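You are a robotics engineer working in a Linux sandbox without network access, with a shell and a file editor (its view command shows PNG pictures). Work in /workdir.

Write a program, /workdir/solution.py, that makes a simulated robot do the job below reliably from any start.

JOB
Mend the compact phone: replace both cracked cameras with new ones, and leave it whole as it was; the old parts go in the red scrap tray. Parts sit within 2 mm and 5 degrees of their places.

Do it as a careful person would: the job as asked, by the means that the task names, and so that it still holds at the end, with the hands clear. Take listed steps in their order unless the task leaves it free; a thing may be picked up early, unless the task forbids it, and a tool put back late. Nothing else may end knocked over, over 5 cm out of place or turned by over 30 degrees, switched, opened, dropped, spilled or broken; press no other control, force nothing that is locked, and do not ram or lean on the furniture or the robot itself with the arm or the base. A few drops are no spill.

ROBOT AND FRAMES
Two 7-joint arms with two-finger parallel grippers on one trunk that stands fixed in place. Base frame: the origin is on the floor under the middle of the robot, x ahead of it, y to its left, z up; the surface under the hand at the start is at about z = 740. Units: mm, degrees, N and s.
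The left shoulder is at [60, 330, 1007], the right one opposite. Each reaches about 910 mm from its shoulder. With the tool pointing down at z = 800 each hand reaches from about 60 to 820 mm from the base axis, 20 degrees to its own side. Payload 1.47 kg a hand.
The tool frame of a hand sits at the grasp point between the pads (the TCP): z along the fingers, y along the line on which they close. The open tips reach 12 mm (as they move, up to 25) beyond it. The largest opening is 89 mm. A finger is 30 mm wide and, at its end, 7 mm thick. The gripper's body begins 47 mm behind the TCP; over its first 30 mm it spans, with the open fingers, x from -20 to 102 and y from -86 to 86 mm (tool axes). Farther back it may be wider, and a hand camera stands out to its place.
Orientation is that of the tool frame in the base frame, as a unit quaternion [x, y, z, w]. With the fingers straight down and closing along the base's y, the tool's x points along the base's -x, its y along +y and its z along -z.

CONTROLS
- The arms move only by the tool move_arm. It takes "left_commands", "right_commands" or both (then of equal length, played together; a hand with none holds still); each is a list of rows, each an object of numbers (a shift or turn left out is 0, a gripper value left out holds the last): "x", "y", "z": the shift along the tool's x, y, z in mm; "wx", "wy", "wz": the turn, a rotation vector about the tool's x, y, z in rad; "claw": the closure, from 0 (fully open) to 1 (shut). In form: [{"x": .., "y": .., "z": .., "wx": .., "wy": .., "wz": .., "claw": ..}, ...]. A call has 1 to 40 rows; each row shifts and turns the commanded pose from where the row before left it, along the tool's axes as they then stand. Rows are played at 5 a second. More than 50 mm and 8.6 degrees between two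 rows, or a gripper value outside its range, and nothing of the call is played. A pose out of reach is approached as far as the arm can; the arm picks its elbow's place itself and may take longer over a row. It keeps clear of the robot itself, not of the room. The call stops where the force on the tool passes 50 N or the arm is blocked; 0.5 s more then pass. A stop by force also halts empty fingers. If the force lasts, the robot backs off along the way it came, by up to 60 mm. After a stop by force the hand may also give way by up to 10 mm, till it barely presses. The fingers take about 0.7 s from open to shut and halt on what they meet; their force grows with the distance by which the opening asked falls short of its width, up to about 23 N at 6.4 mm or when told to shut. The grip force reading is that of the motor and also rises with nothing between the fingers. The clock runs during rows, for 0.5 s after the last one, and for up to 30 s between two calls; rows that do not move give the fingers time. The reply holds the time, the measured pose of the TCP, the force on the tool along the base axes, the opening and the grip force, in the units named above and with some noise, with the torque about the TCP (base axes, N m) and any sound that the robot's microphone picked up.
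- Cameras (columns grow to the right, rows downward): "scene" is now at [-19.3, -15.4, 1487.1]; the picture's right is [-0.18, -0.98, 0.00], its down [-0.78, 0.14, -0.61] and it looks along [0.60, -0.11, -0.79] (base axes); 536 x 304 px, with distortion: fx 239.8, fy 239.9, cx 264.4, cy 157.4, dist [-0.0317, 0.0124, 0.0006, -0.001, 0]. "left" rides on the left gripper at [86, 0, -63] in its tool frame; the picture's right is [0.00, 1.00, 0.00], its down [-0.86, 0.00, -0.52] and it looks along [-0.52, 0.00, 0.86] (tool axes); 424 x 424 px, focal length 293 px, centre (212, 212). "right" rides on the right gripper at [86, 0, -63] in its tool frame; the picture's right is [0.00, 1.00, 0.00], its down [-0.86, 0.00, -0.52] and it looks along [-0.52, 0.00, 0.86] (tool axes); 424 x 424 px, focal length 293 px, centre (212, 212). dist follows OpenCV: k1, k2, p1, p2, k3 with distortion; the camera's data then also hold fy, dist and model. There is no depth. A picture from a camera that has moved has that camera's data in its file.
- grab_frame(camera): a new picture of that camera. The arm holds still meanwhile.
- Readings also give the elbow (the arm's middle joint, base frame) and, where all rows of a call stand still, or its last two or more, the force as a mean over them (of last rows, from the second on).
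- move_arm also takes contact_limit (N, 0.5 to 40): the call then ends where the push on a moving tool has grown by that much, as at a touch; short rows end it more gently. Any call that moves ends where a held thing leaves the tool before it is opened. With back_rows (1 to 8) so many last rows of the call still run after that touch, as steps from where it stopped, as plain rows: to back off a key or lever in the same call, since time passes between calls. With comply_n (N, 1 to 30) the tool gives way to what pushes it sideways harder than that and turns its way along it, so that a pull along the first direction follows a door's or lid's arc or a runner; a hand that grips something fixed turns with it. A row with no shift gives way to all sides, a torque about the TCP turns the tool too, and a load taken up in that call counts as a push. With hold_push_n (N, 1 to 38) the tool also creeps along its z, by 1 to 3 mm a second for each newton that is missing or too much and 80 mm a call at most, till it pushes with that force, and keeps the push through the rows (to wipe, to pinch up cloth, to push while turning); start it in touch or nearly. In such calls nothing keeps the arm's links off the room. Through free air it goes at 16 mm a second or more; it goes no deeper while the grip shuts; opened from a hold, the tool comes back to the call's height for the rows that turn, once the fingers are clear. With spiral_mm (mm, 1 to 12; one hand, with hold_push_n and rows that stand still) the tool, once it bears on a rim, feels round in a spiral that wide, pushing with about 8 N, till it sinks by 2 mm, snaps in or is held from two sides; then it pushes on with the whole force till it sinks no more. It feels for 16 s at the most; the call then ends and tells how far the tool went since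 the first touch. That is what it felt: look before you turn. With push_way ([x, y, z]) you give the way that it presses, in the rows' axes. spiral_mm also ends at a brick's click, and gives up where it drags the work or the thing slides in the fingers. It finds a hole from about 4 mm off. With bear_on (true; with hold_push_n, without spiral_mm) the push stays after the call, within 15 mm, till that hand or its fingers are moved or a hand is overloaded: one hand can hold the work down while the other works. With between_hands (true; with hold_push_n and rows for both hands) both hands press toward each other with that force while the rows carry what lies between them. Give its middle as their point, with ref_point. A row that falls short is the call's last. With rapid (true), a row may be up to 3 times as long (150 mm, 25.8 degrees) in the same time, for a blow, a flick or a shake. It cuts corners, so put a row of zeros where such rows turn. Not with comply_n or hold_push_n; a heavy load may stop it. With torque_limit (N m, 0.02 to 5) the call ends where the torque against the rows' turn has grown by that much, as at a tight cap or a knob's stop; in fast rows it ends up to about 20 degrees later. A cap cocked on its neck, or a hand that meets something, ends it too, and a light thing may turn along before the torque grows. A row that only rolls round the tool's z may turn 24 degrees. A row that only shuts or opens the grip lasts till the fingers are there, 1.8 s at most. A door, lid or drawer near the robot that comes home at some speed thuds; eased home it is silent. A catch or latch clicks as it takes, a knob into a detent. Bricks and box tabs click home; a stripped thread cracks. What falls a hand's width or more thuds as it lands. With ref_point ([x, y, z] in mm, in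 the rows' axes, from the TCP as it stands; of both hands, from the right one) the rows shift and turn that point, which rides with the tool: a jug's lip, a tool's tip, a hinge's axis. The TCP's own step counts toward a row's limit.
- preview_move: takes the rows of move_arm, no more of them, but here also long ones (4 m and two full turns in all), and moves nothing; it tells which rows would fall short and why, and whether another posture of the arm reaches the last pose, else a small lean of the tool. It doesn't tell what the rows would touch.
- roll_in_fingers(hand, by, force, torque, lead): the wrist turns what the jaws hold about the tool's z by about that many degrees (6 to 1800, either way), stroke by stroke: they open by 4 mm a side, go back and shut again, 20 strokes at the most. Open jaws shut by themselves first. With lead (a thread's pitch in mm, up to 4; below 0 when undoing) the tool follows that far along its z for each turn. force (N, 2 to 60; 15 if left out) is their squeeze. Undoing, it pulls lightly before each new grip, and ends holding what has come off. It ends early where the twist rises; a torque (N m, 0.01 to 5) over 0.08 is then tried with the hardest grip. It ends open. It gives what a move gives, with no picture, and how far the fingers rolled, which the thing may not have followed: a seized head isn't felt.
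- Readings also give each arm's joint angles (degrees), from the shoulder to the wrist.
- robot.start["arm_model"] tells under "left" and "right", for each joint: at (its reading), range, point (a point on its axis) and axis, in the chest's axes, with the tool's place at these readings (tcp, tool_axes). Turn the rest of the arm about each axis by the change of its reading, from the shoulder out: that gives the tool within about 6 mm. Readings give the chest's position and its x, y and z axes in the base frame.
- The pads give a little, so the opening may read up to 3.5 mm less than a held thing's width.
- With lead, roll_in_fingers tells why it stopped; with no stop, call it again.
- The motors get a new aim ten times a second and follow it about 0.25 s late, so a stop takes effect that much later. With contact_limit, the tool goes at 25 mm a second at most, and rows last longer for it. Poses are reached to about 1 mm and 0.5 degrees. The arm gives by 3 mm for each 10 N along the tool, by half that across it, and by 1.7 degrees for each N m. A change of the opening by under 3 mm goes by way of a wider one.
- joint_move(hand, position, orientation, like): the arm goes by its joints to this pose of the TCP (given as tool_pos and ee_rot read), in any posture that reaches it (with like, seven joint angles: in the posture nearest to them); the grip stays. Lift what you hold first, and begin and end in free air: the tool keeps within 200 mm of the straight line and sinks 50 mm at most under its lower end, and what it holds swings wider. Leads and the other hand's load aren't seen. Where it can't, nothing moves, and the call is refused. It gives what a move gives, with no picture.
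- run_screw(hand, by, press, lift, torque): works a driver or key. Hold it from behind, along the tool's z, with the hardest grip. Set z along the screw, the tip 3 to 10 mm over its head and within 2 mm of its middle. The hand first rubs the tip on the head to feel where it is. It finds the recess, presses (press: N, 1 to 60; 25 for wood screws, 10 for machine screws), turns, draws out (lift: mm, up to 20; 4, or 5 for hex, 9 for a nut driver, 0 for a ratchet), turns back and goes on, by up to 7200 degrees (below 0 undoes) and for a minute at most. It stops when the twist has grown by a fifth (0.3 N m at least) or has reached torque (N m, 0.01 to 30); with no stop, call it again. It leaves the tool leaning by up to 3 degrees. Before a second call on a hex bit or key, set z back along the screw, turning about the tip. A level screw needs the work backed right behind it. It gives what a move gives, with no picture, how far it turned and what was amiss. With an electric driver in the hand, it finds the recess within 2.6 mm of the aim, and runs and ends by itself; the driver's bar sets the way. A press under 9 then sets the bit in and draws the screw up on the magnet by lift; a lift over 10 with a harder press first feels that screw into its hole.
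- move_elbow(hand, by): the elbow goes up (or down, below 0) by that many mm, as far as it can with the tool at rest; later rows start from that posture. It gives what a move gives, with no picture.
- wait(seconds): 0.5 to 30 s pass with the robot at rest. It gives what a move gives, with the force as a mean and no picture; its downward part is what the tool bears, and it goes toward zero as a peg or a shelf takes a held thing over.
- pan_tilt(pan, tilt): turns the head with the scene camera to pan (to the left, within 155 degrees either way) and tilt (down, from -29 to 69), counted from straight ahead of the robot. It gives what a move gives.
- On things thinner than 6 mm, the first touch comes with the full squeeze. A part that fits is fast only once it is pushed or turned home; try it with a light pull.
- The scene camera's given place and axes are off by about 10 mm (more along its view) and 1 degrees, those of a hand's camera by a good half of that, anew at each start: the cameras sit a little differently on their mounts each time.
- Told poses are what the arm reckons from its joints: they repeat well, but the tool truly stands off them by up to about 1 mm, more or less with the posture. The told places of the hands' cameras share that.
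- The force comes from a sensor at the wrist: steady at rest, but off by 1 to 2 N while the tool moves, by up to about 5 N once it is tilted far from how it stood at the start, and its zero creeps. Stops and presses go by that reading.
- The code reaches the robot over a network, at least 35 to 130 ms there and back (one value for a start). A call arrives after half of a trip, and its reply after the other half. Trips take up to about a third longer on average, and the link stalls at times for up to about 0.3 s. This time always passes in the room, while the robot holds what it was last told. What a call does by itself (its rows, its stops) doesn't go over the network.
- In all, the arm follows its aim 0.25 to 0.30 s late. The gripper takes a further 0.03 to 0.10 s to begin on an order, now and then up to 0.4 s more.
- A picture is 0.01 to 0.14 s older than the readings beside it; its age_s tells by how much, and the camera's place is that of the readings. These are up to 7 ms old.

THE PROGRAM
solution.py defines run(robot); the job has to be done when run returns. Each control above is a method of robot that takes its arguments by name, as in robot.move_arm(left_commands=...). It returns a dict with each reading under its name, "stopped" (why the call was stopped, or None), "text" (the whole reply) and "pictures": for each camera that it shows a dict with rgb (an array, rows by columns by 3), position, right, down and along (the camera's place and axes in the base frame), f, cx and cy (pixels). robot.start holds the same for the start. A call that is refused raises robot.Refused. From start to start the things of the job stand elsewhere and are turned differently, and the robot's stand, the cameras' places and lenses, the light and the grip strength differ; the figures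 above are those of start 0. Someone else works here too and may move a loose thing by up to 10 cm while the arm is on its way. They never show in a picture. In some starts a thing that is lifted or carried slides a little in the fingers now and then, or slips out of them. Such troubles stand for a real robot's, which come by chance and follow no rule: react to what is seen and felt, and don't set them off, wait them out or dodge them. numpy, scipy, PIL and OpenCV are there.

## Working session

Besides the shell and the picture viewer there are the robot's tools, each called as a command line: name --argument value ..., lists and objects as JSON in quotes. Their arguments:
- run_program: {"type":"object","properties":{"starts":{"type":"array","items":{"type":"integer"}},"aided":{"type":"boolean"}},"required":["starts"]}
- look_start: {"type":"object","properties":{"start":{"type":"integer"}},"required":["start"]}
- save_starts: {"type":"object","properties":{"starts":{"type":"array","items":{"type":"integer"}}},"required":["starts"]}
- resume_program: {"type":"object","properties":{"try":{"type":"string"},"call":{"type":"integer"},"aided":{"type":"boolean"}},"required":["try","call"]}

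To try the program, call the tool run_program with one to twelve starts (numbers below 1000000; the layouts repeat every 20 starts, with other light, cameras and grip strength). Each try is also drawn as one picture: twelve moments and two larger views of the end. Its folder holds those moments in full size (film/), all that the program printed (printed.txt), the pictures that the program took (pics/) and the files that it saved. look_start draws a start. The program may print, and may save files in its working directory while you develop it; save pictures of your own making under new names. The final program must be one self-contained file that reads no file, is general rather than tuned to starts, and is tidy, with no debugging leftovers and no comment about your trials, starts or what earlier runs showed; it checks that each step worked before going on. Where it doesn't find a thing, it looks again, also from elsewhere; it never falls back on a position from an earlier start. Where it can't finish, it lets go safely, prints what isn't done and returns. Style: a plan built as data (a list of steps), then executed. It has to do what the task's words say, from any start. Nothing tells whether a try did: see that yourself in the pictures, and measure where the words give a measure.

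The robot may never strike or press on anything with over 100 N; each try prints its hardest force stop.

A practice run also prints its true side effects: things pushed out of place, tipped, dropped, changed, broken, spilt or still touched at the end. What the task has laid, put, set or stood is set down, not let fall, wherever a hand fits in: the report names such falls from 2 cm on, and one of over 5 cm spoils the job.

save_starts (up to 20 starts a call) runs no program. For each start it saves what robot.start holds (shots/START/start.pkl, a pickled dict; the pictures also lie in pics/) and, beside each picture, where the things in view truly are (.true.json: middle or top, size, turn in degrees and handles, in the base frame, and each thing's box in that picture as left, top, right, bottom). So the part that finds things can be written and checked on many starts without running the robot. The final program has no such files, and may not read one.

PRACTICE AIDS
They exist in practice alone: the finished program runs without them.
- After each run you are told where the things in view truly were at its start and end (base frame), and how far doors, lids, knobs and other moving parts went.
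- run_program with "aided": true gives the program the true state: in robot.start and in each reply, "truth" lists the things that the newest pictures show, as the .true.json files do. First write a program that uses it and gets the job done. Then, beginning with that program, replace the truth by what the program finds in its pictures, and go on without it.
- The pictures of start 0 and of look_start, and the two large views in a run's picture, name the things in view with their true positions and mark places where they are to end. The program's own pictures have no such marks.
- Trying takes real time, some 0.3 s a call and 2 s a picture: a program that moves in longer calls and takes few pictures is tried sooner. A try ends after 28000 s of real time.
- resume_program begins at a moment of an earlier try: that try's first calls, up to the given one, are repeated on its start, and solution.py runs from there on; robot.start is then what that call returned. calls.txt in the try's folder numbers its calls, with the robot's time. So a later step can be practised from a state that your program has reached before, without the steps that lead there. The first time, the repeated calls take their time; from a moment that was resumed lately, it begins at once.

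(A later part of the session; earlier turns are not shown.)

```bash
cd /workdir; cat src/s5_job.py
```

```text
# ---------------------------------------------------------------- the job

LYING = [3, 3, 0.3, 0.05, 0.05, 5]  # how far a pose may be off its guess: shifts, then turns
FREE, LOOSE = [3, 3, 1, 4, 4, 5], [6, 6, 6, 10, 10, 5]
FLOORS = (0, BOARD_TOP, 8, POST_TOP, 15, 21, 26, 30.6)  # what a part may lie on, over the table
LIKELY, CONVINCING, CERTAIN, BEYOND_DOUBT = 0.44, 0.6, 0.68, 0.76  # ratings of a fit
UNCALIBRATED = 0.48  # the rating that convinces while the camera's mount is known only roughly
WORKPLACE = np.array([620, 0, TABLE])  # the middle of the table's part that the arms reach
ATTEMPTS = 10


@dataclass(eq=False)
class Thing:
    name: str
    model: Model
    pose: np.ndarray = None  # where it was last seen
    doubtful: bool = False  # it has to be measured from two sides
    fallen: bool = False  # it has slipped out of the fingers


@dataclass(eq=False)
class Part(Thing):
    seat: tuple = None  # of its origin, in the phone
    grip: tuple = None  # of the TCP, in the part
    width: float = 0
    room: float = 0  # by which the fingers may open wider than that in the phone
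    button: tuple = None  # where it is pressed home
    fast: bool = False  # snapped into the phone, to stay there


def camera(name, model, x):
    return Part(name, model, seat=(x, -52.72, 25.7), grip=(0, 0, 26.0), width=13, room=6, button=(0, 0, 9.0))


def rate(views, model, guess, spread):
    """How sure it is that these views show the model near the guess, and its pose."""
    pose, share = fit(views, model, guess, spread)
    if model.small:
        return np.sqrt(share * np.mean([likeness(view, model, pose) for view in views])), pose
    if model is TRAY and not any(shows_red(view, pose[:3, 3]) for view in views):
        return 0.0, pose
    return share ** (0.5 if model in (BOARD, TRAY) else 1.5), pose


def lengthwise(guess):
    """The guess and its neighbours along the part, since parallel edges can mislead a fit."""
    return [guess @ frame([0, y, 0]) for y in (0, 1.6, -1.6, 3.2, -3.2)]


def resting(model, pose, floor):
    """The pose, set in the nearest way in which the thing can lie on that floor."""
    way = max((way for ways in attitudes(model) for way in ways), key=lambda way: way[2] @ pose[2, :3])
    spin = pose[:3, :3] @ way.T
    level = frame(pose[:3, 3], turn=rotation([0, 0, heading(spin[:2, 0] + [spin[1, 1], -spin[0, 1]])]) @ way)
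    return raised(level, floor - lowest(model, level))


def misplacement(model, pose, other):
    """How far, sideways, the model's corners at one pose are from those at the other."""
    return norm((apply(pose, model.corners) - apply(other, model.corners))[:, :2], axis=1).max()


def alike(pose, other):
    return norm((pose - other)[:3, 3]) < 3 and norm(rotation_vector(inv(pose) @ other)) < 12


def attitudes(model):
    """The ways in which a thing may lie: the usual one, then the others."""
    yield [np.eye(3)]
    if model.small:
        yield [rotation(turn) for turn in ([0, 90, 0], [0, -90, 0], [0, 118, 0], [0, -118, 0],
                                           [90, 0, 0], [118, 0, 0], [180, 0, 0])]
    elif model in (BACK_COVER, ANTENNA_COVER, BATTERY):
        yield [rotation(angle * axis) for axis in np.eye(3)[:2] for angle in span(48, 12) if angle]


def level_frame(pose):
    """A level frame at a camera, with y to the side that is to be lifted if the camera is not upright."""
    side = pose[:3, 2] if 45 < tilt(pose) < 150 else pose[:3, 1]
    return frame(pose[:3, 3], heading(side) - 90)


def body_grip(part, yaw):
    level = level_frame(part.pose) @ frame(yaw=yaw)
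    corners = apply(inv(level) @ part.pose, part.model.corners)
    low, high, body = corners.min(0), corners.max(0), apply(inv(level) @ part.pose, [0, 0, 2.1])
    return level @ hand([(low[0] + high[0]) / 2, body[1], low[2] + part.grip[2]]), high[0] - low[0]


def edge_grips(part):
    """Upright grips on two edges of a cover that face each other on the level, at several places along them."""
    for along, shift, yaw in product((0, 8, -8, 15, -15), (0, 9, -9), range(0, 360, 90)):
        grip, width = body_grip(part, yaw)
        if width < 70 and abs(grip[:3, 1] @ part.pose[:3, 2]) < 0.3:
            point = part.pose[:3, 3] + along * np.cross(grip[:3, 1], part.pose[:3, 2])
            grip[:3, 3] = *point[:2], max(grip[2, 3], point[2] + finger_reach(width) - 5)
            yield grip @ frame([shift, 0, 0]), width


def cover_grips(part):
    pose = frame(part.pose[:3, 3], heading(part.pose[:3, 0])) if tilt(part.pose) < 3 else part.pose
    along = [part.grip[1], *np.outer((0.35, 0.6, 0.78), (1, -1)).ravel() * part.model.half]
    square = [(pose @ hand([0, y, part.grip[2]], yaw), part.width)
              for y in along for yaw in (0, 180) if tilt(pose) < 42]
    upright = list(edge_grips(part))
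    return upright if upright and tilt(pose) > 20 else square + upright


def barrel_grip(part, yaw):
    return level_frame(part.pose) @ hand(np.add(part.grip, [0, 0, 3.2]), yaw), 8.7


def grips(part, seated):
    """Tool poses for taking the part as it lies, the best first, each with the width between the pads."""
    if not part.model.small:
        return cover_grips(part)
    barrel = [barrel_grip(part, yaw) for yaw in range(0, 360, 45)]
    if seated:
        return barrel
    if tilt(part.pose) < 45:
        plain, shifts = [body_grip(part, yaw) for yaw in (0, 180)] + barrel, (0, 9, -9)
    else:
        plain, shifts = [body_grip(part, yaw) for yaw in (0, 180, 90, -90)], (9, 0, -9)
    tip = finger_reach(13)
    on_corner = [frame([0, 0, tip], turn=rotation([0, lean, 0])) @ frame([13, 0, -tip]) for lean in (12, 24, 36)]
    return ([(grip @ frame([shift, 0, 0]), width) for grip, width in plain for shift in shifts]
            + [(grip @ leaned, width) for leaned in on_corner for grip, width in plain])


class Job:
    def __init__(self, robot):
        self.sounds, self.freed, self.failed_grips = [], 0, []
        self.right, self.left = self.arms = [Arm(robot, side, self.sounds) for side in ('right', 'left')]
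        self.arm, self.fitter = self.left, self.right  # the arm at work, and the one that fits the parts
        self.first_views, self.overview = [arm.first_view for arm in self.arms], None
        self.table, self.undisturbed = TABLE, True
        self.phone = Thing('phone', SHUT_PHONE)
        self.board, self.tray = Thing('spares board', BOARD), Thing('scrap tray', TRAY)
        self.back = Part('back cover', BACK_COVER, seat=(0, 0, 26.0), grip=(0, -5, 22.9),
                         width=60, room=12, button=(0, -8, 7.7))
        self.antenna = Part('antenna cover', ANTENNA_COVER, seat=(0, -41, 27.1), grip=(0, 0, 24.3),
                            width=46, room=8, button=(0, 4, 4.3))
        self.battery = Part('battery', BATTERY, seat=(0, 13.6, 26.5), grip=(0, -6, 24.9),
                            width=46.3, room=7, button=(0, -6, 4.1), fast=True)
        self.cracked = [camera('cracked camera', CRACKED_CAMERA, x) for x in (-13, 13)]
        self.fresh = [camera('new camera', FRESH_CAMERA, x) for x in (13, -13)]
        self.parts = [self.back, self.antenna, self.battery, *self.cracked, *self.fresh]
        self.things = [self.phone, self.board, self.tray, *self.parts]

    def use(self, arm):
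        if arm is not self.arm:
            self.arm.travel(self.arm.home)
            self.arm = arm
            arm.unfold()

    def others(self, part):
        return [thing for thing in self.things if thing is not part and thing.pose is not None]

    def seat(self, part):
        return self.phone.pose @ frame(part.seat)

    def snapped(self):
        """Whether a catch was heard to take, and not to let go again."""
        return self.sounds[-1:] == ['snap']

    def jolted(self):
        """Whether, since this was last asked, more catches let go than were meant to."""
        loosened = self.sounds.count('pop') - self.sounds.count('snap') > self.freed
        self.sounds.clear()
        self.freed = 0
        if loosened:
            self.undisturbed = False
            for part in self.parts:
                part.fast = False
        return loosened

    def doubt(self):
        for thing in self.things:
            thing.doubtful = True

    # ------------------------------------------------------------ finding

    def mistaken(self, thing, pose):
        """Whether another camera is known to be at that place."""
        return thing.model.small and any(
            other is not thing and other.model.small and other.pose is not None
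            and norm(other.pose[:2, 3] - pose[:2, 3]) < 10 for other in self.parts)

    def may_lie(self, thing, place, floor):
        """Whether the thing can lie at that place on something of that height."""
        if not thing.model.small:
            return floor == 0 or isinstance(thing, Part)
        return floor > 20 if self.over_phone(place, -13) else floor <= POST_TOP or self.over_phone(place, 5)

    def sightings(self, view, thing, middle, reach):
        """Rated poses at which the view may show the thing, within reach of the middle."""
        model, rated = thing.model, []
        tile = min(reach, 40 if model.small else 120 if isinstance(thing, Part) else reach)
        for ways in attitudes(model):
            yaws = range(0, 360, 15 if model.small else 10)
            if len(ways) > 1 and not model.small:
                yaws = heading(thing.pose[:3, 0]) + span(50, 10)
            turns = [rotation([0, 0, yaw]) @ way for way in ways for yaw in yaws]
            found = []
            for centre in middle[:2] + grid(*[span(reach + tile - 1, 2 * tile)] * 2):
                floors = [0]
                if isinstance(thing, Part):
                    floors = [4, 27] if self.over_phone(centre, tile + 10) else [4]
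                for floor in floors:
                    found += [item for item in match(view, model, turns, centre, tile, self.table + floor)[:40]
                              if not self.mistaken(thing, item[1])][:12]
            rated = best_first(rated + [rate([view], model, pose, [5, 5, 3, 0.1, 0.1, 6])
                                        for _, pose in best_first(found)[:40 if model.small else 6]])
            if (rated and rated[0][0] > CERTAIN) or (reach > 50 and not model.small):
                break
        return rated

    def glance(self, thing, views):
        """Makes a first guess at where a large thing is."""
        rated = [item for view in views for item in self.sightings(view, thing, WORKPLACE, 380)]
        for score, pose in best_first(rated)[:1]:
            if score > LIKELY:
                thing.pose, thing.doubtful = resting(thing.model, pose, self.table), True

    def viewpoints(self, thing):
        """Where to look for a thing: at and around its last place, then all over the workplace."""
        far = 160 + 1.5 * thing.model.half
        hints = [thing, *self.fresh, self.board] if thing in self.fresh else [thing]
        for hint in [hint for hint in hints if hint.pose is not None][:1]:
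            for yaw, distance in ((0, far), (0, far + 70), (50, far + 30), (-170, far + 30)):
                yield hint.pose[:3, 3], yaw, distance
        middle = self.phone.pose[:3, 3] if self.overview else WORKPLACE
        for yaw in (0, -170):
            for x, y in grid((-20, -160), (0, -170, 170, -330, 330)):
                yield middle + [x, y, 0], yaw, far + 70

    def inspect(self, thing, sighting, yaw):
        """Looks at a sighting from two sides. Gives how sure it is that the thing is there, and its pose."""
        model, target = thing.model, apply(sighting, thing.model.middle)
        views = [self.arm.look(target, turn, 135 + 0.4 * model.half) for turn in (yaw, self.arm.aside(target, yaw))]
        rated = []
        for view in views if thing.fallen else views[:1]:
            for _, guess in self.sightings(view, thing, sighting[:3, 3], 22 if model.small else 45)[:4]:
                ray = apply(guess, model.middle) - view.eye
                for floor in FLOORS:
                    moved = frame(ray * (self.table + floor - lowest(model, guess)) / ray[2]) @ guess
                    if self.may_lie(thing, apply(moved, model.middle), floor):
                        rated.append(rate(views, model, moved, LYING))
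        if not rated:
            return 0, sighting
        score, pose = best_first(rated)[0]
        if isinstance(thing, Part):
            guesses = [guess for _, guess in best_first(rated)[:6]]
            if model is BACK_COVER:
                guesses += [fit(views, model, guess, LOOSE, reaches=(16, 12, 9, 6))[0] for guess in guesses]
            leaning = best_first([rate(views, model, guess, FREE) for guess in guesses])[0]
            if leaning[0] > score + 0.04:
                score, pose = leaning
        twin = {FRESH_CAMERA: CRACKED_CAMERA, CRACKED_CAMERA: FRESH_CAMERA}.get(model)
        if self.mistaken(thing, pose) or (twin and rate(views, twin, pose, LYING)[0] > score):
            return 0, pose
        return score, pose

    def confirm(self, thing, sightings, yaw=0, enough=CONVINCING):
        """Takes the best of these sightings for the thing, if it is good enough."""
        best = enough
        for sighting in sightings:
            score, pose = self.inspect(thing, sighting, yaw)
            if score > best:
                best, thing.pose, thing.doubtful = score, pose, False
            if best > BEYOND_DOUBT:
                break
        return best > enough

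    def watch(self, part):
        """Keeps a picture of the way that the part is to be carried, to find it by should it fall."""
        middle = (part.pose + (self.tray.pose if part in self.cracked else self.seat(part)))[:3, 3] / 2
        self.arm.watched = part, middle, self.arm.look(middle, 0, 340)

    def traceable(self, thing):
        return thing.fallen and self.arm.watched[0] is thing

    def changes(self):
        """Places at which something has come or gone since that picture."""
        part, middle, before = self.arm.watched
        after = self.arm.look(middle, 0, 340)
        points = differences(before, after, middle, self.table + 6)
        for point in [point for point in points if norm((point - part.pose[:3, 3])[:2]) < 170][:4]:
            on_phone = point + (after.eye - point) * 26 / (after.eye - point)[2]
            yield frame(on_phone if self.over_phone(on_phone, -8) else point)

    def search(self, thing, enough=CONVINCING):
        if self.traceable(thing) and self.confirm(thing, self.changes(), enough=LIKELY):
            return
        for target, yaw, distance in self.viewpoints(thing):
            view = self.arm.look(target, yaw, distance)
            checked = []
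            for score, pose in self.sightings(view, thing, target, 120 if thing.model.small else 200):
                if score > LIKELY and len(checked) < 3 and all(norm(pose[:2, 3] - place) > 15 for place in checked):
                    if self.confirm(thing, [pose], yaw, enough):
< truncated lines 301-394 >
...opening)
            arm.settle()
            if not self.recheck(arm.view(), part):
                self.search(part)
                arm.set_gap(opening)
            if alike(part.pose, expected):
                grip = part.pose @ inv(expected) @ grip
                arm.travel(grip)
                return grip, width
        raise Setback(f'the {part.name} does not stay in one place')

    def push_free(self, cover):
        """Pushes a long cover lengthwise if it lies so close to the phone that the fingers find no room."""
        taker, choice = self.arm, self.grip_for(cover, self.arm)
        if choice and lowest(cover.model, cover.pose) < self.table + 12 and self.obstruction(cover, *choice) > 1:
            way = cover.pose[:3, 1] * [1, 1, 0]
            way *= np.copysign(1 / norm(way), way @ (cover.pose - self.phone.pose)[:3, 3])
            behind = hand(cover.pose[:3, 3] - 86 * way + [0, 0, finger_reach(0) + 2], heading(way) % 180 - 180)
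            for arm in [arm for arm in (taker, *self.arms) if arm.reaches(behind)][:1]:
                self.use(arm)
                arm.travel(behind, gap=0, rest=2)
                arm.feel_down(behind, 0, step=1.2)
                arm.move(frame(46 * way) @ stance_pose(arm.aim), step=4, touch=10)
                cover.pose, cover.doubtful, cover.fallen = frame(35 * way) @ cover.pose, True, False
                self.use(taker)
                self.locate(cover)

    def beside_post(self, part):
        return (self.board.pose is not None and norm((part.pose - self.board.pose)[:2, 3]) < 60
                and lowest(part.model, part.pose) < self.table + POST_TOP - 2)

    def grasp(self, part):
        arm = self.arm
        if part is self.back:
            self.push_free(part)
        elif self.beside_post(part):
            self.locate(self.board)
        if not self.traceable(part):
            self.watch(part)
        grip, width = self.hover(part)
        self.failed_grips.append(grip)
        if arm.feel_down(grip, 0, step=1) > 2:
            arm.move(raised(stance_pose(arm.aim), 1.5), gap=width + 3, rest=3)
            require(arm.feel_down(grip, 0, step=1) < 8, f'the fingers do not get down to the {part.name}')
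        arm.set_gap(0)
        if not (3 < arm.gap < 25 if part.model.small else abs(arm.gap - width) < 4):
            arm.set_gap(arm.gap + 6)
            raise Setback(f'the fingers missed the {part.name}')
        self.freed += self.seated(part, 5)  # generous, as the two arms measure a little differently
        arm.part, arm.held, part.fast = part, inv(arm.tool) @ part.pose, False
        arm.held[1, 3] = (inv(grip) @ part.pose)[1, 3]
        arm.move(raised(stance_pose(arm.aim), 6), step=1.5)
        arm.rise()
        self.failed_grips.clear()

    def well_held(self, part):
        """Whether the part is held so that it can be set into the phone."""
        error = hand(part.grip) @ self.arm.held
        return norm(rotation_vector(error)) < 12 and norm(error[:3, 3]) < 4 and abs(self.arm.gap - part.width) < 0.9

    def take(self, part, arm):
        """Gets the part into that hand, well held unless it is scrap; if need be by way of the mat."""
        for _ in range(6):
            self.use(arm if self.grip_for(part, arm) else self.left if arm is self.right else self.right)
            self.grasp(part)
            if self.arm is arm and (part in self.cracked or self.well_held(part)):
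                return
            self.lay_down([arm, self.arm])
            self.locate(part)
        raise Setback(f'the {part.name} cannot be gripped as it has to be')

    def set_down_pose(self, place):
        """The tool pose that sets the held part square on the place, or tips a fallen new camera toward upright."""
        arm, part = self.arm, self.arm.part
        goal = frame(place) @ inv(arm.held)
        if part.model.small or tilt(hand(place) @ arm.held) > 20:
            yaw = heading(level_frame(hand(place) @ arm.held)[:3, 0])
            goal = hand(place, -yaw)
            if part in self.fresh and arm is self.right and tilt(part.pose) > 45 and abs(yaw) < 15:
                goal = hand(place, lean=(60, 0))
            goal[:2, 3] += (place - (goal @ arm.held)[:3, 3])[:2]
        tips = apply(goal, grid((-14.3, 15.85), (0,), (finger_reach(arm.gap) - 0.8,)))
        return raised(goal, self.table - min(lowest(part.model, goal @ arm.held), *tips[:, 2]))

    def lay_down(self, arms):
        """Sets what the hand holds on a bare place of the mat that those arms reach."""
        arm, part, tried = self.arm, self.arm.part, []
        while len(tried) < 3:
            tried.append(self.clearing(part, arms, tried))
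            goal = self.set_down_pose(tried[-1])
            arm.travel(goal)
            if arm.feel_down(goal, 4, step=1.2) < 3:
                break
        arm.release(max(arm.gap, part.width) + 12)
        part.pose, part.doubtful = resting(part.model, part.pose, self.table), tilt(part.pose) > 10

    def tray_drop(self, arm):
        """A tool pose that sets a camera on a free place in the tray, if the arm reaches one."""
        places = apply(self.tray.pose, grid(span(30, 10), span(24, 12), [TRAY_FLOOR]))
        places = [place for place in places if all(norm(other.pose[:2, 3] - place[:2]) > 34
                                                   for other in self.cracked if self.in_tray(other))]
        place = min(places, key=lambda place: norm(place - arm.shoulder))
        for angle in range(0, 33, 4):
            goal = arm.leaning(place, arm.bearing(place) - 90 if angle else 0, angle)
            goal[:3, 3] += [0, 0, 15 * np.sin(np.radians(angle))] - 30 * goal[:3, 2]
            if arm.reaches(goal, 5):
                return goal
        return None

    def measure_held(self, part):
        """Measures the part in the fingers, and the phone under it, in one picture."""
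        arm = self.arm
        view = arm.view()
        if part is not self.back and self.undisturbed:
            score, pose = rate([view], LANDMARK, self.seat(self.battery), [0.5, 0.5, 0.1, 0.02, 0.02, 0.1])
            if score > LIKELY:
                self.phone.pose = pose @ inv(frame(self.battery.seat))
        expected, spread = view.tool @ arm.held, [0.5, 2, 0.1, 0.1, 0.1, 1] if part.model.small else FREE
        score, pose = best_first(rate([view], part.model, guess, spread) for guess in lengthwise(expected))[0]
        require(score > LIKELY and (not part.model.small or norm((pose - expected)[:3, 3]) < 1.7),
                f'the {part.name} has moved in the fingers')
        arm.held = inv(view.tool) @ pose

    def insert(self, part):
        """Lowers the held part into its seat and lets go of it there."""
        arm = self.arm
        if part.model.small:
            arm.held[:3, :3] = inv(hand(part.grip))[:3, :3]
        arm.travel(self.seat(part) @ inv(arm.held))
        arm.settle()
        for _ in range(4):
            arm.move(raised(self.seat(part) @ inv(arm.held), 7), step=4, rest=2)
            self.measure_held(part)
            require(not part.model.small or self.well_held(part), f'the {part.name} has to be gripped anew')
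            goal = self.seat(part) @ inv(arm.held)
            arm.move(raised(goal, 7))
            arm.feel_down(goal, 1.5)
            if arm.tool[2, 3] < max(goal[2, 3] + 2.2, self.table + 30.4 + finger_reach(arm.gap)):
                arm.release(part.width + part.room)
                part.pose = resting(part.model, part.pose, self.seat(part)[2, 3] + 0.5)
                return
        raise Setback(f'the {part.name} does not go into its seat')

    def press(self, part):
        """Presses the part home with shut fingers, little by little, till its catch is heard."""
        arm = self.arm
        goal = self.seat(part) @ hand(np.add(part.button, [0, 0, finger_reach(0)]))
        arm.travel(goal, gap=0, rest=2)
        require(not arm.move(raised(goal, 3), step=3, touch=3), f'the {part.name} stands too high')
        unloaded = arm.push
        for height in np.arange(2.4, -8, -0.6):
            if arm.move(raised(goal, height), touch=8) or self.snapped() or arm.push > unloaded + 8:
                break
        arm.move(raised(goal, 6), step=2, rest=2)

    def seated(self, part, within):
        return misplacement(part.model, part.pose, self.seat(part)) < within

    # ------------------------------------------------------------ the steps

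    def serves(self, arm):
        """Whether the arm reaches the parts in the phone."""
        return all(arm.reaches(self.seat(part) @ hand(part.grip), 3) for part in (self.antenna, *self.cracked))

    def find_phone(self):
        """Finds the phone, and picks the arm that is to fit its parts."""
        self.use(self.right)
        self.glance(self.phone, self.first_views)
        self.search(self.phone, UNCALIBRATED)
        if not self.serves(self.right) and self.serves(self.left):
            self.use(self.left)
            self.search(self.phone, UNCALIBRATED)
        self.fitter = self.arm

    def survey(self):
        self.find_phone()
        arm, middle = self.fitter, apply(self.phone.pose, [0, -10, 33])
        views = [arm.look(middle, yaw, 160, gap) for yaw, gap in ((arm.aside(middle, 0), FULLY_OPEN), (0, 40))]
        fits = [calibrate(views, arm.mount, guess) for guess in lengthwise(self.phone.pose)]
        score, arm.mount, self.phone.pose = best_first(fits)[0]
        require(score > CONVINCING, 'the phone could not be measured')
        self.table = self.right.table = self.left.table = self.phone.pose[2, 3]
        for part in (self.back, self.antenna, self.battery, *self.cracked):
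            part.pose = self.seat(part)
        for part, farthest in ((self.back, -40), (self.battery, -21)):
            while part.grip[1] > farthest and not arm.reaches(part.pose @ hand(part.grip), 8):
                part.grip, part.button = (np.add(at, [0, -5, 0]) for at in (part.grip, part.button))
        self.overview = arm.look(self.phone.pose[:3, 3] + [-110, -20, 0], 0, 380)
        self.glance(self.board, [self.overview])
        self.glance(self.tray, self.first_views)

    def take_off(self, cover):
        self.use(self.fitter)
        self.locate(cover)
        if not self.clear_of_phone(cover):
            self.grasp(cover)
            self.lay_down([self.fitter])
            self.locate(cover)
            require(self.clear_of_phone(cover), f'the {cover.name} is still on the phone')

    def scrap(self, part):
        self.locate(self.tray)
        self.locate(part)
        if not self.in_tray(part):
            arm = next((arm for arm in self.arms if self.tray_drop(arm) is not None), None)
            require(arm, 'the tray is out of reach')
            self.take(part, arm)
            goal = self.tray_drop(arm)
            arm.travel(goal, rest=2)
            require(self.recheck(arm.view(), self.tray), 'the tray has been moved')
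            arm.feel_down(goal, 10, step=1.2)
            arm.move(raised(stance_pose(arm.aim), 1.2))  # so that the opening fingers do not drag the tray
            arm.release(max(arm.gap, part.width) + 9)
            part.pose = resting(part.model, part.pose, self.table + TRAY_FLOOR)
            self.locate(part)
            require(self.in_tray(part), f'the {part.name} is not in the tray')

    def fit_in(self, part):
        if part.fast:
            return
        self.use(self.fitter)
        self.locate(part)
        if self.seated(part, 1.5):
            self.press(part)
        if not self.snapped():
            self.take(part, self.fitter)
            self.insert(part)
        if not self.snapped():
            self.locate(part)
            require(self.seated(part, 1.5), f'the {part.name} lies askew')
            self.press(part)
        self.locate(part)
        require(self.snapped() and self.seated(part, 1.5 if part.model.small else 2),
                f'the {part.name} has not snapped in')
        part.fast = True

    def secure(self, part):
        """Presses home a part that a knock may have loosened; it is fitted anew only if it has left its seat."""
        if not part.fast:
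            self.use(self.fitter)
            self.locate(part)
            if self.seated(part, 1.5):
                self.press(part)
                self.locate(part)
                part.fast = self.seated(part, 1.5)
            self.fit_in(part)

    def free_hand(self):
        """Sets down whatever the hand holds, and lifts the hand clear."""
        arm = self.arm
        if arm.part:
            with suppress(Setback):
                self.lay_down([arm])
        if arm.part:
            arm.feel_down(self.set_down_pose(np.r_[arm.aim[:2], self.table]), 4)
            arm.release(arm.gap + 6)
        arm.rise()

    def stand_back(self):
        self.arm.travel(self.arm.home, FULLY_OPEN)


def execute(job, plan, troubles, reopening=np.inf):
    """Works through the plan and gives the steps that are left. A step that fails is tried
    again; if a knock loosens parts, the work starts anew at the step that opens the phone."""
    at, setbacks = 0, [0] * len(plan)
    while at < len(plan) and setbacks[at] < ATTEMPTS:
        words, action, *arguments = plan[at]
        try:
            job.free_hand()
            action(*arguments)
            at += 1
        except troubles as trouble:
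            print(f'{words}: {trouble}')
            setbacks[at] += getattr(trouble, 'weight', 1)
            job.doubt()
        if job.jolted() and at >= reopening:
            print(f'{words}: other parts were heard to come loose')
            at = reopening
            setbacks[at] += 1
    return plan[at:]


def run(robot):
    job, troubles = Job(robot), (Setback, robot.Refused)
    survey = [('find the phone', job.survey),
              ('find the first new camera', job.locate, job.fresh[0]),
              ('find the second new camera', job.locate, job.fresh[1])]
    repair = [('take off the back cover', job.take_off, job.back),
              ('take off the antenna cover', job.take_off, job.antenna),
              ('scrap the first cracked camera', job.scrap, job.cracked[0]),
              ('scrap the second cracked camera', job.scrap, job.cracked[1]),
              ('see that the battery is fast', job.secure, job.battery),
              ('fit the first new camera', job.fit_in, job.fresh[0]),
              ('fit the second new camera', job.fit_in, job.fresh[1]),
              ('fit the antenna cover', job.fit_in, job.antenna),
              ('fit the back cover', job.fit_in, job.back),
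              ('see that the first cracked camera is in the tray', job.scrap, job.cracked[0]),
              ('see that the second cracked camera is in the tray', job.scrap, job.cracked[1])]
    undone = execute(job, survey + repair, troubles, reopening=len(survey))
    undone += execute(job, [('stand back', job.stand_back)], troubles)
    print('Not done: ' + '; '.join(step[0] for step in undone) if undone else 'The phone is mended.')
```

```bash
cd /workdir; sed -n 296,400p src/s5_job.py
```

```text
            view = self.arm.look(target, yaw, distance)
            checked = []
            for score, pose in self.sightings(view, thing, target, 120 if thing.model.small else 200):
                if score > LIKELY and len(checked) < 3 and all(norm(pose[:2, 3] - place) > 15 for place in checked):
                    if self.confirm(thing, [pose], yaw, enough):
                        return
                    checked.append(pose[:2, 3])
        raise Lost(f'the {thing.name} was not found')

    def recheck(self, view, thing):
        """Measures the thing again; true if it is still about where it was."""
        model, last = thing.model, thing.pose
        turns = [rotation([0, 0, yaw]) @ last[:3, :3] for yaw in span(12, 6)]
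        guesses = [last] + [pose for _, pose in match(view, model, turns, last[:3, 3], 6, lowest(model, last))[:1]]
        if model is BACK_COVER:
            guesses = [near for guess in guesses for near in lengthwise(guess)]
        score, pose = best_first([rate([view], model, guess, LYING) for guess in guesses])[0]
        if score < (LIKELY if model.small else CONVINCING):
            return False
        if model.small and score < CONVINCING and any(
                rival > score + 0.05 and norm(rotation_vector(inv(pose) @ other)) > 20
                for rival, other in self.sightings(view, thing, last[:3, 3], 12)):
            return False
        thing.pose = pose
        return True

    def locate(self, thing):
        model = thing.model
        if thing.pose is None or self.traceable(thing):
            self.search(thing)
        elif not (thing.doubtful and self.confirm(thing, [thing.pose])):
            if not self.recheck(self.arm.look(apply(thing.pose, model.middle), 0, 135 + 0.6 * model.half), thing):
                self.search(thing)

    def over_phone(self, place, margin):
        local = apply(inv(self.phone.pose), [place[0], place[1], self.table])
        return abs(local[0]) < 39 + margin and abs(local[1]) < 100 + margin

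    def clear_of_phone(self, part):
        return not any(self.over_phone(corner, 2) for corner in apply(part.pose, part.model.corners))

    def in_tray(self, part):
        return self.tray.pose is not None and (
            np.abs(apply(inv(self.tray.pose) @ part.pose, part.model.middle)) < [62, 57, 20]).all()

    def clearing(self, part, arms, shunned):
        """The nearest bare place on the mat that the arms reach, with as much room for the fingers as there is."""
        middle, half, scale = self.phone.pose[:3, 3] + [-110, 20, 0], 200, 0.5
        image, shown = self.overview.plan(middle, self.table, half, scale)
        image = cv2.GaussianBlur(image, (0, 0), 1.0)
        taken = (~shown | (norm(hues(image) - np.median(hues(image[shown]), axis=0), axis=-1) > 0.12)
                 | (norm(np.gradient(np.log(image + 20).mean(-1)), axis=0) > 0.04)).astype(np.uint8)
        for thing in self.others(part):
            corners = (apply(thing.pose, thing.model.corners)[:, :2] - middle[:2] + half) * scale
            paint(taken, cv2.convexHull(corners[:, ::-1].astype(np.float32))[:, 0], 1)
        for margins, spare_reach in (((30, 18), 30), ((23, 10), 20), ((17, 5), 12)):
            needed = 2 * (np.abs(part.model.corners[:, :2]).max(0) + margins) * scale
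            free = np.argwhere(cv2.dilate(taken, np.ones(needed.astype(int)), borderValue=1) == 0)
            places = np.c_[middle[:2] - half + free / scale, np.full(len(free), self.table)]
            for place in sorted(places, key=lambda place: norm(place - part.pose[:3, 3])):
                if (all(arm.reaches(hand(place + [0, 0, 25]), spare_reach) for arm in arms)
                        and all(norm(place - other) > 60 for other in shunned)):
                    return place
        raise Setback(f'there is no room to lay the {part.name} down')

    # ------------------------------------------------------------ handling

    def obstruction(self, part, grip, width, opening):
        """How far other things stand up over the level of the fingertips, in the space that these need."""
        across = np.outer((-1, 1), np.linspace(width / 2 + 1, opening / 2 + 8, 5)).ravel()
        tips = apply(grip, grid(span(16, 4), across, [finger_reach(opening)]))
        depth = max(self.table - tips[:, 2].min() - 2, 0)
        for thing in self.others(part):
            local = apply(inv(thing.pose), tips)
            for solid in thing.model.solids:
                under = (local @ solid.walls.T < solid.offsets[:-2]).all(1)
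                depth = (solid.high[0, 2] - local[under, 2]).max(initial=depth)
        return depth

    def grip_for(self, part, arm):
        """The best tool pose for that arm to take the part, with the width and opening; or None."""
        seated = self.seated(part, 2)
        rooms = [part.room] if self.over_phone(part.pose[:3, 3], 0) else [15, part.room]
        choices = [(grip, width, width + room) for grip, width in grips(part, seated) for room in rooms
                   if arm.turns_to(grip) and arm.reaches(grip)]

        def drawbacks(choice):
            return sum(alike(choice[0], failed) for failed in self.failed_grips), self.obstruction(part, *choice) // 1

        return min(choices[:1] if seated else choices, key=drawbacks, default=None)

    def hover(self, part):
        """Brings the open hand over the part and measures it from there. Gives the grip and its width."""
        arm = self.arm
        for _ in range(5):
            choice, expected = self.grip_for(part, arm), part.pose
            require(choice, f'the {part.name} lies out of reach')
            grip, width, opening = choice
            arm.travel(grip, opening)
            arm.settle()
            if not self.recheck(arm.view(), part):
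                self.search(part)
                arm.set_gap(opening)
            if alike(part.pose, expected):
                grip = part.pose @ inv(expected) @ grip
```

```bash
cd /workdir; cat src/s4_arm.py; cat dev/x5.py dev/cases.py dev/hook.py
```

```text
# ---------------------------------------------------------------- the arms

TRAVEL, CLEARANCE = 66.0, 39.0  # of the TCP and of its load over the table: clear of the phone, yet low


class Setback(Exception):
    """Something did not work out; the step may be tried again."""
    weight = 1


class Lost(Setback):
    """A thing was looked for everywhere."""
    weight = 4


def require(condition, complaint):
    if not condition:
        raise Setback(complaint)


def hand(place, yaw=0.0, lean=(0, 0)):
    """A tool pose. At yaw 0 the fingers close along x and the camera is on their +y side."""
    return frame(place, turn=rotation([*lean, 0]) @ rotation([0, 0, yaw - 90]) @ np.diag([-1.0, 1, -1]))


def stance_pose(stance):
    return hand(stance[:3], stance[5], stance[3:5])


def raised(pose, by):
    return frame([0, 0, by]) @ pose


def lowest(model, pose):
    return apply(pose, model.corners)[:, 2].min()


class Arm:
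    """One arm with its camera. It keeps its commanded pose as a stance: place, lean and yaw."""

    def __init__(self, robot, side, sounds):
        self.robot, self.side, self.sounds, self.reading = robot, side, sounds, dict(robot.start)
        self.outward, self.easy_turn = (1, 282) if side == 'left' else (-1, -102)
        self.shoulder = np.array([60.0, 330 * self.outward, 1007])
        self.home = hand([330, 430 * self.outward, 1050], 90 + 45 * self.outward)
        self.table, self.part, self.held, self.watched = TABLE, None, None, (None,)
        self.aim = self.stance(self.tool)
        wound = self.bearing(self.aim) + self.easy_turn + self.outward * self.joints[6]
        self.aim[5] = wound + wrapped(self.aim[5] - wound)
        self.first_view = View(robot.start['pictures'][side], self.tool[:3, 3], self.gap, MOUNT)
        self.mount = calibrate_fingers(self.first_view)
        self.first_view.remount(self.mount)

    @property
    def tool(self):
        return frame(self.reading[f'{self.side}_tool_pos'],
                     turn=Rotation.from_quat(self.reading[f'{self.side}_ee_rot']).as_matrix())

    @property
    def gap(self):
        return float(self.reading[f'{self.side}_finger_gap'])

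    @property
    def joints(self):
        return list(self.reading[f'{self.side}_joint angles'])

    @property
    def push(self):
        return self.reading[f'{self.side}_wrist_force'][2]

    def bearing(self, place):
        return heading(place[:2] - self.shoulder[:2])

    def stance(self, pose):
        axis = np.cross(pose[:3, 2], [0, 0, 1])
        lean = axis / max(norm(axis), 1e-9) * (180 - tilt(pose))
        yaw, easiest = heading(rotation(-lean) @ pose[:3, 0]) - 90, self.bearing(pose[:3, 3]) + self.easy_turn
        return np.r_[pose[:3, 3], lean[:2], easiest + wrapped(yaw - easiest)]

    def turns_to(self, pose):
        return abs(self.stance(pose)[5] - self.bearing(pose[:3, 3]) - self.easy_turn) < 156

    def aside(self, target, yaw):
        """A second yaw from which to look at the target."""
        return yaw + 50 if self.turns_to(hand(target, yaw + 50)) else yaw - 45

    def reaches(self, pose, spare=0):
        wrist = pose[:3, 3] - 247 * pose[:3, 2] - self.shoulder
        along = wrist @ pose[:3, 2]
        return np.hypot(along, norm(wrist - along * pose[:3, 2]) - 76) < 648 - spare

    def leaning(self, place, yaw, angle):
        """The tool pose whose fingers point away from the shoulder by that angle."""
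        return hand(place, yaw, (rotation([0, 0, self.bearing(place)]) @ [0, -angle, 0])[:2])

    def call(self, control, **arguments):
        reply = control(**arguments)
        self.reading.update(reply)
        for line in re.findall(r'^heard.*', reply['text'], re.MULTILINE):
            self.sounds += re.findall(r'snap|pop', line)
        return reply

    def play(self, rows, **options):
        """True if all rows were played."""
        return not self.call(self.robot.move_arm, **{f'{self.side}_commands': rows}, **options)['stopped']

    def check_load(self):
        if self.part:
            part, part.pose = self.part, self.tool @ self.held
            if self.gap < 1:
                self.part, part.fallen, part.doubtful = None, True, True
                raise Setback(f'the {part.name} slipped out of the fingers')

    def move(self, goal, step=40.0, gap=None, rest=0, touch=None):
        """Goes straight to the goal. With touch (N) it stops at such a contact, and tells if it did."""
        start, end = self.aim, self.stance(goal)
        count = int(np.ceil(max(norm(end[:3] - start[:3]) / step, norm(end[3:] - start[3:]) / 7.5, 1)))
        path = [stance_pose(stance) for stance in np.linspace(start, end, count + 1)]
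        rows = [dict(zip(('x', 'y', 'z', 'wx', 'wy', 'wz'), [*way[:3, 3], *np.radians(rotation_vector(way))]))
                for way in (inv(a) @ b for a, b in zip(path, path[1:]))] + [{}] * rest
        if gap is not None:
            rows[0]['claw'] = 1 - gap / FULLY_OPEN
        options = {'contact_limit': touch} if touch else {}
        played = all(self.play(rows[i:i + 40], **options) for i in range(0, len(rows), 40))
        reached = self.stance(self.tool)
        reached[5] = (start[5] + end[5]) / 2 + wrapped(reached[5] - (start[5] + end[5]) / 2)
        self.aim = end if played and np.abs(reached - end).max() < (12 if touch else 4) else reached
        if touch and not played and norm((reached - end)[:2]) < 2:
            self.aim = np.r_[end[:2], reached[2], end[3:]]
        self.check_load()
        require(played or touch, 'the arm was stopped on its way')
        return not played

    def lift_needed(self, pose):
        """How far that pose is below the height for travel."""
        load = lowest(self.part.model, pose @ self.held) if self.part else np.inf
        return self.table + max(TRAVEL - pose[2, 3], CLEARANCE - load)

    def rise(self):
        pose = stance_pose(self.aim)
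        if self.lift_needed(pose) > 1:
            self.move(raised(pose, self.lift_needed(pose)), step=12)

    def head_for(self, goal, gap=None, rest=0):
        """Goes over to the goal as far as it can, but no lower than the height for travel."""
        self.rise()
        swung_round = abs(self.joints[0] + self.outward * self.bearing(self.aim)) > 80
        if not self.part and (swung_round or self.joints[3] < 10):
            self.unfold()
        self.move(raised(goal, max(self.lift_needed(goal), 0)), 25 if self.part else 40, gap, rest)

    def travel(self, goal, gap=None, rest=0):
        self.head_for(goal, gap, rest)
        require(norm((self.tool - goal)[:2, 3]) < 5, 'the hand does not get to its place')

    def by_joints(self, pose, posture):
        self.call(self.robot.joint_move, hand=self.side, position=pose[:3, 3].tolist(),
                  orientation=Rotation.from_matrix(pose[:3, :3]).as_quat().tolist(), like=posture)

    def unfold(self):
        """Takes up a posture with the elbow up, from which the whole workplace is reached."""
        ready = hand([520, 300 * self.outward, 980])
        with suppress(self.robot.Refused):
            self.by_joints(ready, [0, 15, 0, 90, 0, 75, 90 * self.outward])
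            self.aim = self.stance(ready)

    def settle(self):
        """Takes out the small drift that stopped moves leave between the aim and the tool."""
        self.by_joints(stance_pose(self.aim), self.joints)
        self.check_load()

    def feel_down(self, goal, beyond, step=0.7):
        """Lowers the tool till it touches, at most so far beyond the goal. Gives its height over the goal."""
        if not self.move(raised(goal, min(4, self.aim[2] - goal[2, 3])), step=3, touch=3):
            self.move(raised(goal, -beyond), step=step, touch=2)
        return self.tool[2, 3] - goal[2, 3]

    def set_gap(self, gap):
        self.play([{'claw': max(1 - gap / FULLY_OPEN, 0)}, {}])

    def release(self, gap):
        self.part.fallen, self.part = False, None
        self.set_gap(gap)
        self.rise()

    def view(self):
        picture = self.call(self.robot.grab_frame, camera=self.side)['pictures'][self.side]
        return View(picture, self.tool[:3, 3], self.gap, self.mount)

    def look(self, target, yaw, distance, gap=FULLY_OPEN):
        """A view of the target; the hand leans and stands back if it is far away."""
        for angle, back in [(angle, 0) for angle in range(0, 36, 5)] + [(35, back) for back in range(20, 400, 20)]:
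            pose = self.leaning(target, yaw, angle)
            pose[:3, 3] -= pose[:3, :3] @ apply(self.mount, [0, 0, distance])
            pose[:3, 3] -= rotation([0, 0, self.bearing(target)]) @ [back, 0, 0]
            pose[2, 3] = max(pose[2, 3], self.table + TRAVEL + angle)
            if self.reaches(pose, 10):
                break
        self.head_for(pose, gap, rest=2)
        return self.view()



# staged drops: the first carry of a named part ends with a drop at a given place in the phone's frame
PLAN=None; DONE=[]
CASES={(680,-50):[('back cover',(-70.5,-10,14),0)],
       (580,-100):[('antenna cover',(-36,-50,40),0)],
       (630,-50):[('antenna cover',(-31,-30,40),0)],
       (630,-100):[('antenna cover',(-10,-75,40),0),('back cover',(-52,-30,42),0)],
       (580,-50):[('back cover',(-25,-60,42),0),('antenna cover',(-44,-20,40),0)]}
_travel=Arm.travel
def travel(self,goal,gap=None,rest=0):
    j=JOB[0]
    if self.part:
        key=tuple(int(round(v/50)*50+(30 if i==0 else 0)) for i,v in enumerate(j.phone.pose[:2,3]-[30,0]))
        for name,at,lean in CASES.get(key,[]):
            if name==self.part.name and name not in DONE:
                DONE.append(name); part=self.part
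                pose=frame(apply(j.phone.pose,at),turn=rotation([0,lean,0]))@inv(self.held)
                if not self.reaches(pose,5): pose=self.leaning(pose[:3,3]+[0,0,4],self.bearing(pose[:3,3])-90,25)
                self.head_for(pose); self.move(pose,10,rest=1)
                self.part=None; self.set_gap(self.gap+8); self.move(raised(stance_pose(self.aim),25)); self.set_gap(0); self.part=part
                builtins.print('DROP',name,at); note('PRINT DROP',name,at,show(self.tool))
                self.check_load()
    return _travel(self,goal,gap,rest)
Arm.travel=travel
CASES={(680,50):[('back cover',(-66,-1,34),0)],
       (680,0):[('back cover',(-66,3,34),0)],
       (680,-50):[('back cover',(-65,12,34),0)],
       (580,-50):[('back cover',(-68,20,34),0)],
       (630,-100):[('back cover',(-63,-4,34),0)],
       (680,-150):[('back cover',(-70,2,34),0)]}


# ================= development only
import pickle, time, traceback, builtins
np.set_printoptions(suppress=True, precision=1, linewidth=220)
LOG=[]; TXT=[]; JOB=[None]; DEPTH=[0]; TRUTH={}
def note(*a):
    j=JOB[0]; t=max(x.reading['clock'] for x in j.arms) if j else 0
    TXT.append('%5.0f '%t+' '*DEPTH[0]+' '.join(str(x) for x in a))
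SEEN=set()
def print(*a):
    note('PRINT',*a)
    if a not in SEEN: builtins.print(*a)
    SEEN.add(a)
def show(x):
    if isinstance(x,Thing): return x.name
    if isinstance(x,Arm): return x.side
    if isinstance(x,np.ndarray) and x.shape==(4,4): return 'T(%.1f %.1f %.1f y%.1f t%.1f)'%(*x[:3,3],heading(x[:3,0]),tilt(x))
    if isinstance(x,(float,np.floating)): return '%.2f'%x
    if isinstance(x,View): return 'v%d'%getattr(x,'n',-1)
    if isinstance(x,(list,tuple)): return '['+' '.join(show(y) for y in x[:4])+']'
    if isinstance(x,Model): return [k for k,v in globals().items() if v is x][0]
    return str(x)
def traced(cls,name,after=None,before=True):
    f=getattr(cls,name)
    def g(self,*a,**k):
        if before: note(name,*[show(x) for x in a]); DEPTH[0]+=1
        try: r=f(self,*a,**k)
        finally:
            if before: DEPTH[0]-=1
        if after: note(name,'->',after(self,r,*a))
        return r
    setattr(cls,name,g)
ATTEMPTS=10
traced(Job,'push_free',lambda s,r,c:'',False)
traced(Arm,'unfold',lambda s,r:s.joints,False)
for n in ('survey','take_off','scrap','fit_in','search','grasp','lay_down','insert','press'): traced(Job,n)
LAST=[0]
_rate=rate; RATES=[]
def rate(*a):
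    r=_rate(*a); RATES.append(r[0]); return r
def best(): 
    b=max(RATES) if RATES else -1; RATES.clear(); return '%.2f'%b
def rel(self,t):
    s=show(t.pose) if t.pose is not None else 'None'
    if isinstance(t,Part) and t.pose is not None and misplacement(t.model,t.pose,self.seat(t))<8:
        d=inv(self.seat(t))@t.pose; s+=' seat %s y%.1f mis %.2f'%(d[:3,3],heading(d[:3,0]),misplacement(t.model,t.pose,self.seat(t)))
    return s
traced(Job,'recheck',lambda s,r,v,t:'%s %s %s %s %s'%(t.name,show(v),r,best(),rel(s,t)),False)
traced(Job,'inspect',lambda s,r,t,g,y:(best(),'%s at %s: %s'%(t.name,g[:3,3],show(r)))[1],False)
traced(Job,'confirm',lambda s,r,t,*a:'%s %s %s %s'%(t.name,r,best(),rel(s,t)),False)
traced(Job,'sightings',lambda s,r,v,t,*a:(best(),'%s %s %s'%(t.name,show(v),show(r[:2])))[1],False)
traced(Job,'measure_held',lambda s,r,p:'%s %s held %s rot %s phone %s'%(np.round(RATES,2).tolist(),best(),(hand(p.grip)@s.arm.held)[:3,3].round(2).tolist(),rotation_vector(hand(p.grip)@s.arm.held),show(s.phone.pose)),False)
traced(Arm,'feel_down',lambda s,r,g,*a:'%.2f xy %s F %s gap %.1f'%(r,(s.tool-g)[:2,3],s.reading[s.side+'_wrist_force'],s.gap),False)
traced(Arm,'set_gap',lambda s,r,*g:'%.1f F %s'%(s.gap,s.reading[s.side+'_wrist_force']),False)
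_call=Arm.call
def call(self,control,**k):
    g=self.gap; r=_call(self,control,**k)
    for l in r['text'].split('\n'):
        if l.startswith('heard') or 'out of reach' in l: note('~',l.replace('approached as far as the arm can:','')[:90],'F',self.reading[self.side+'_wrist_force'],'z %.1f'%self.tool[2,3])
    if r.get('stopped') and 'contact_limit' not in k: note('~ STOP',r['stopped'][:140])
    if self.part and abs(g-self.gap)>.35: note('~ gap %.1f -> %.1f at'%(g,self.gap),self.tool[:3,3])
    self.last=r
    return r
Arm.call=call
_view=Arm.view
CPU_LIMIT=230
def view(self):
    if time.process_time()>CPU_LIMIT or len(LOG)>190: raise RuntimeError('dev limit')
    v=_view(self); v.n=len(LOG); r=self.last
    tr=[o for o in r.get('truth',[]) if any(w in o['name'] for w in ('camera','cover','tray','spares','battery'))]
    LOG.append(dict(tag='v%d'%v.n,cam=self.side,pic=r['pictures'][self.side],p=self.tool[:3,3],gap=self.gap,joints=self.joints,bearing=self.bearing(self.aim),truth=tr,mount=self.mount,t=self.reading['clock'],
        things={t.name+str(i):t.pose for i,t in enumerate([JOB[0].phone,JOB[0].tray,JOB[0].board]+JOB[0].parts)}))
    for o in tr:
        key=(tuple(o['centre']),o['yaw'],o['tilt'])
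        old=TRUTH.setdefault(o['name'],[])
        if key not in old: old.append(key); note('   *',o['name'],*key)
    return v
Arm.view=view
_init=Job.__init__
def init(self,robot): _init(self,robot); JOB[0]=self
Job.__init__=init
_run=run
def run(robot):
    t=time.time()
    try: _run(robot)
    except Exception: print(traceback.format_exc()[-(40 if 'dev limit' in traceback.format_exc()[-30:] else 600):])
    finally:
        builtins.print('cpu %.0f'%time.process_time(),'clock',TXT[-1][:6],'pics',len(LOG))
        pickle.dump(LOG,open('log.pkl','wb')); open('trace.txt','w').write('\n'.join(TXT)+'\n')
```

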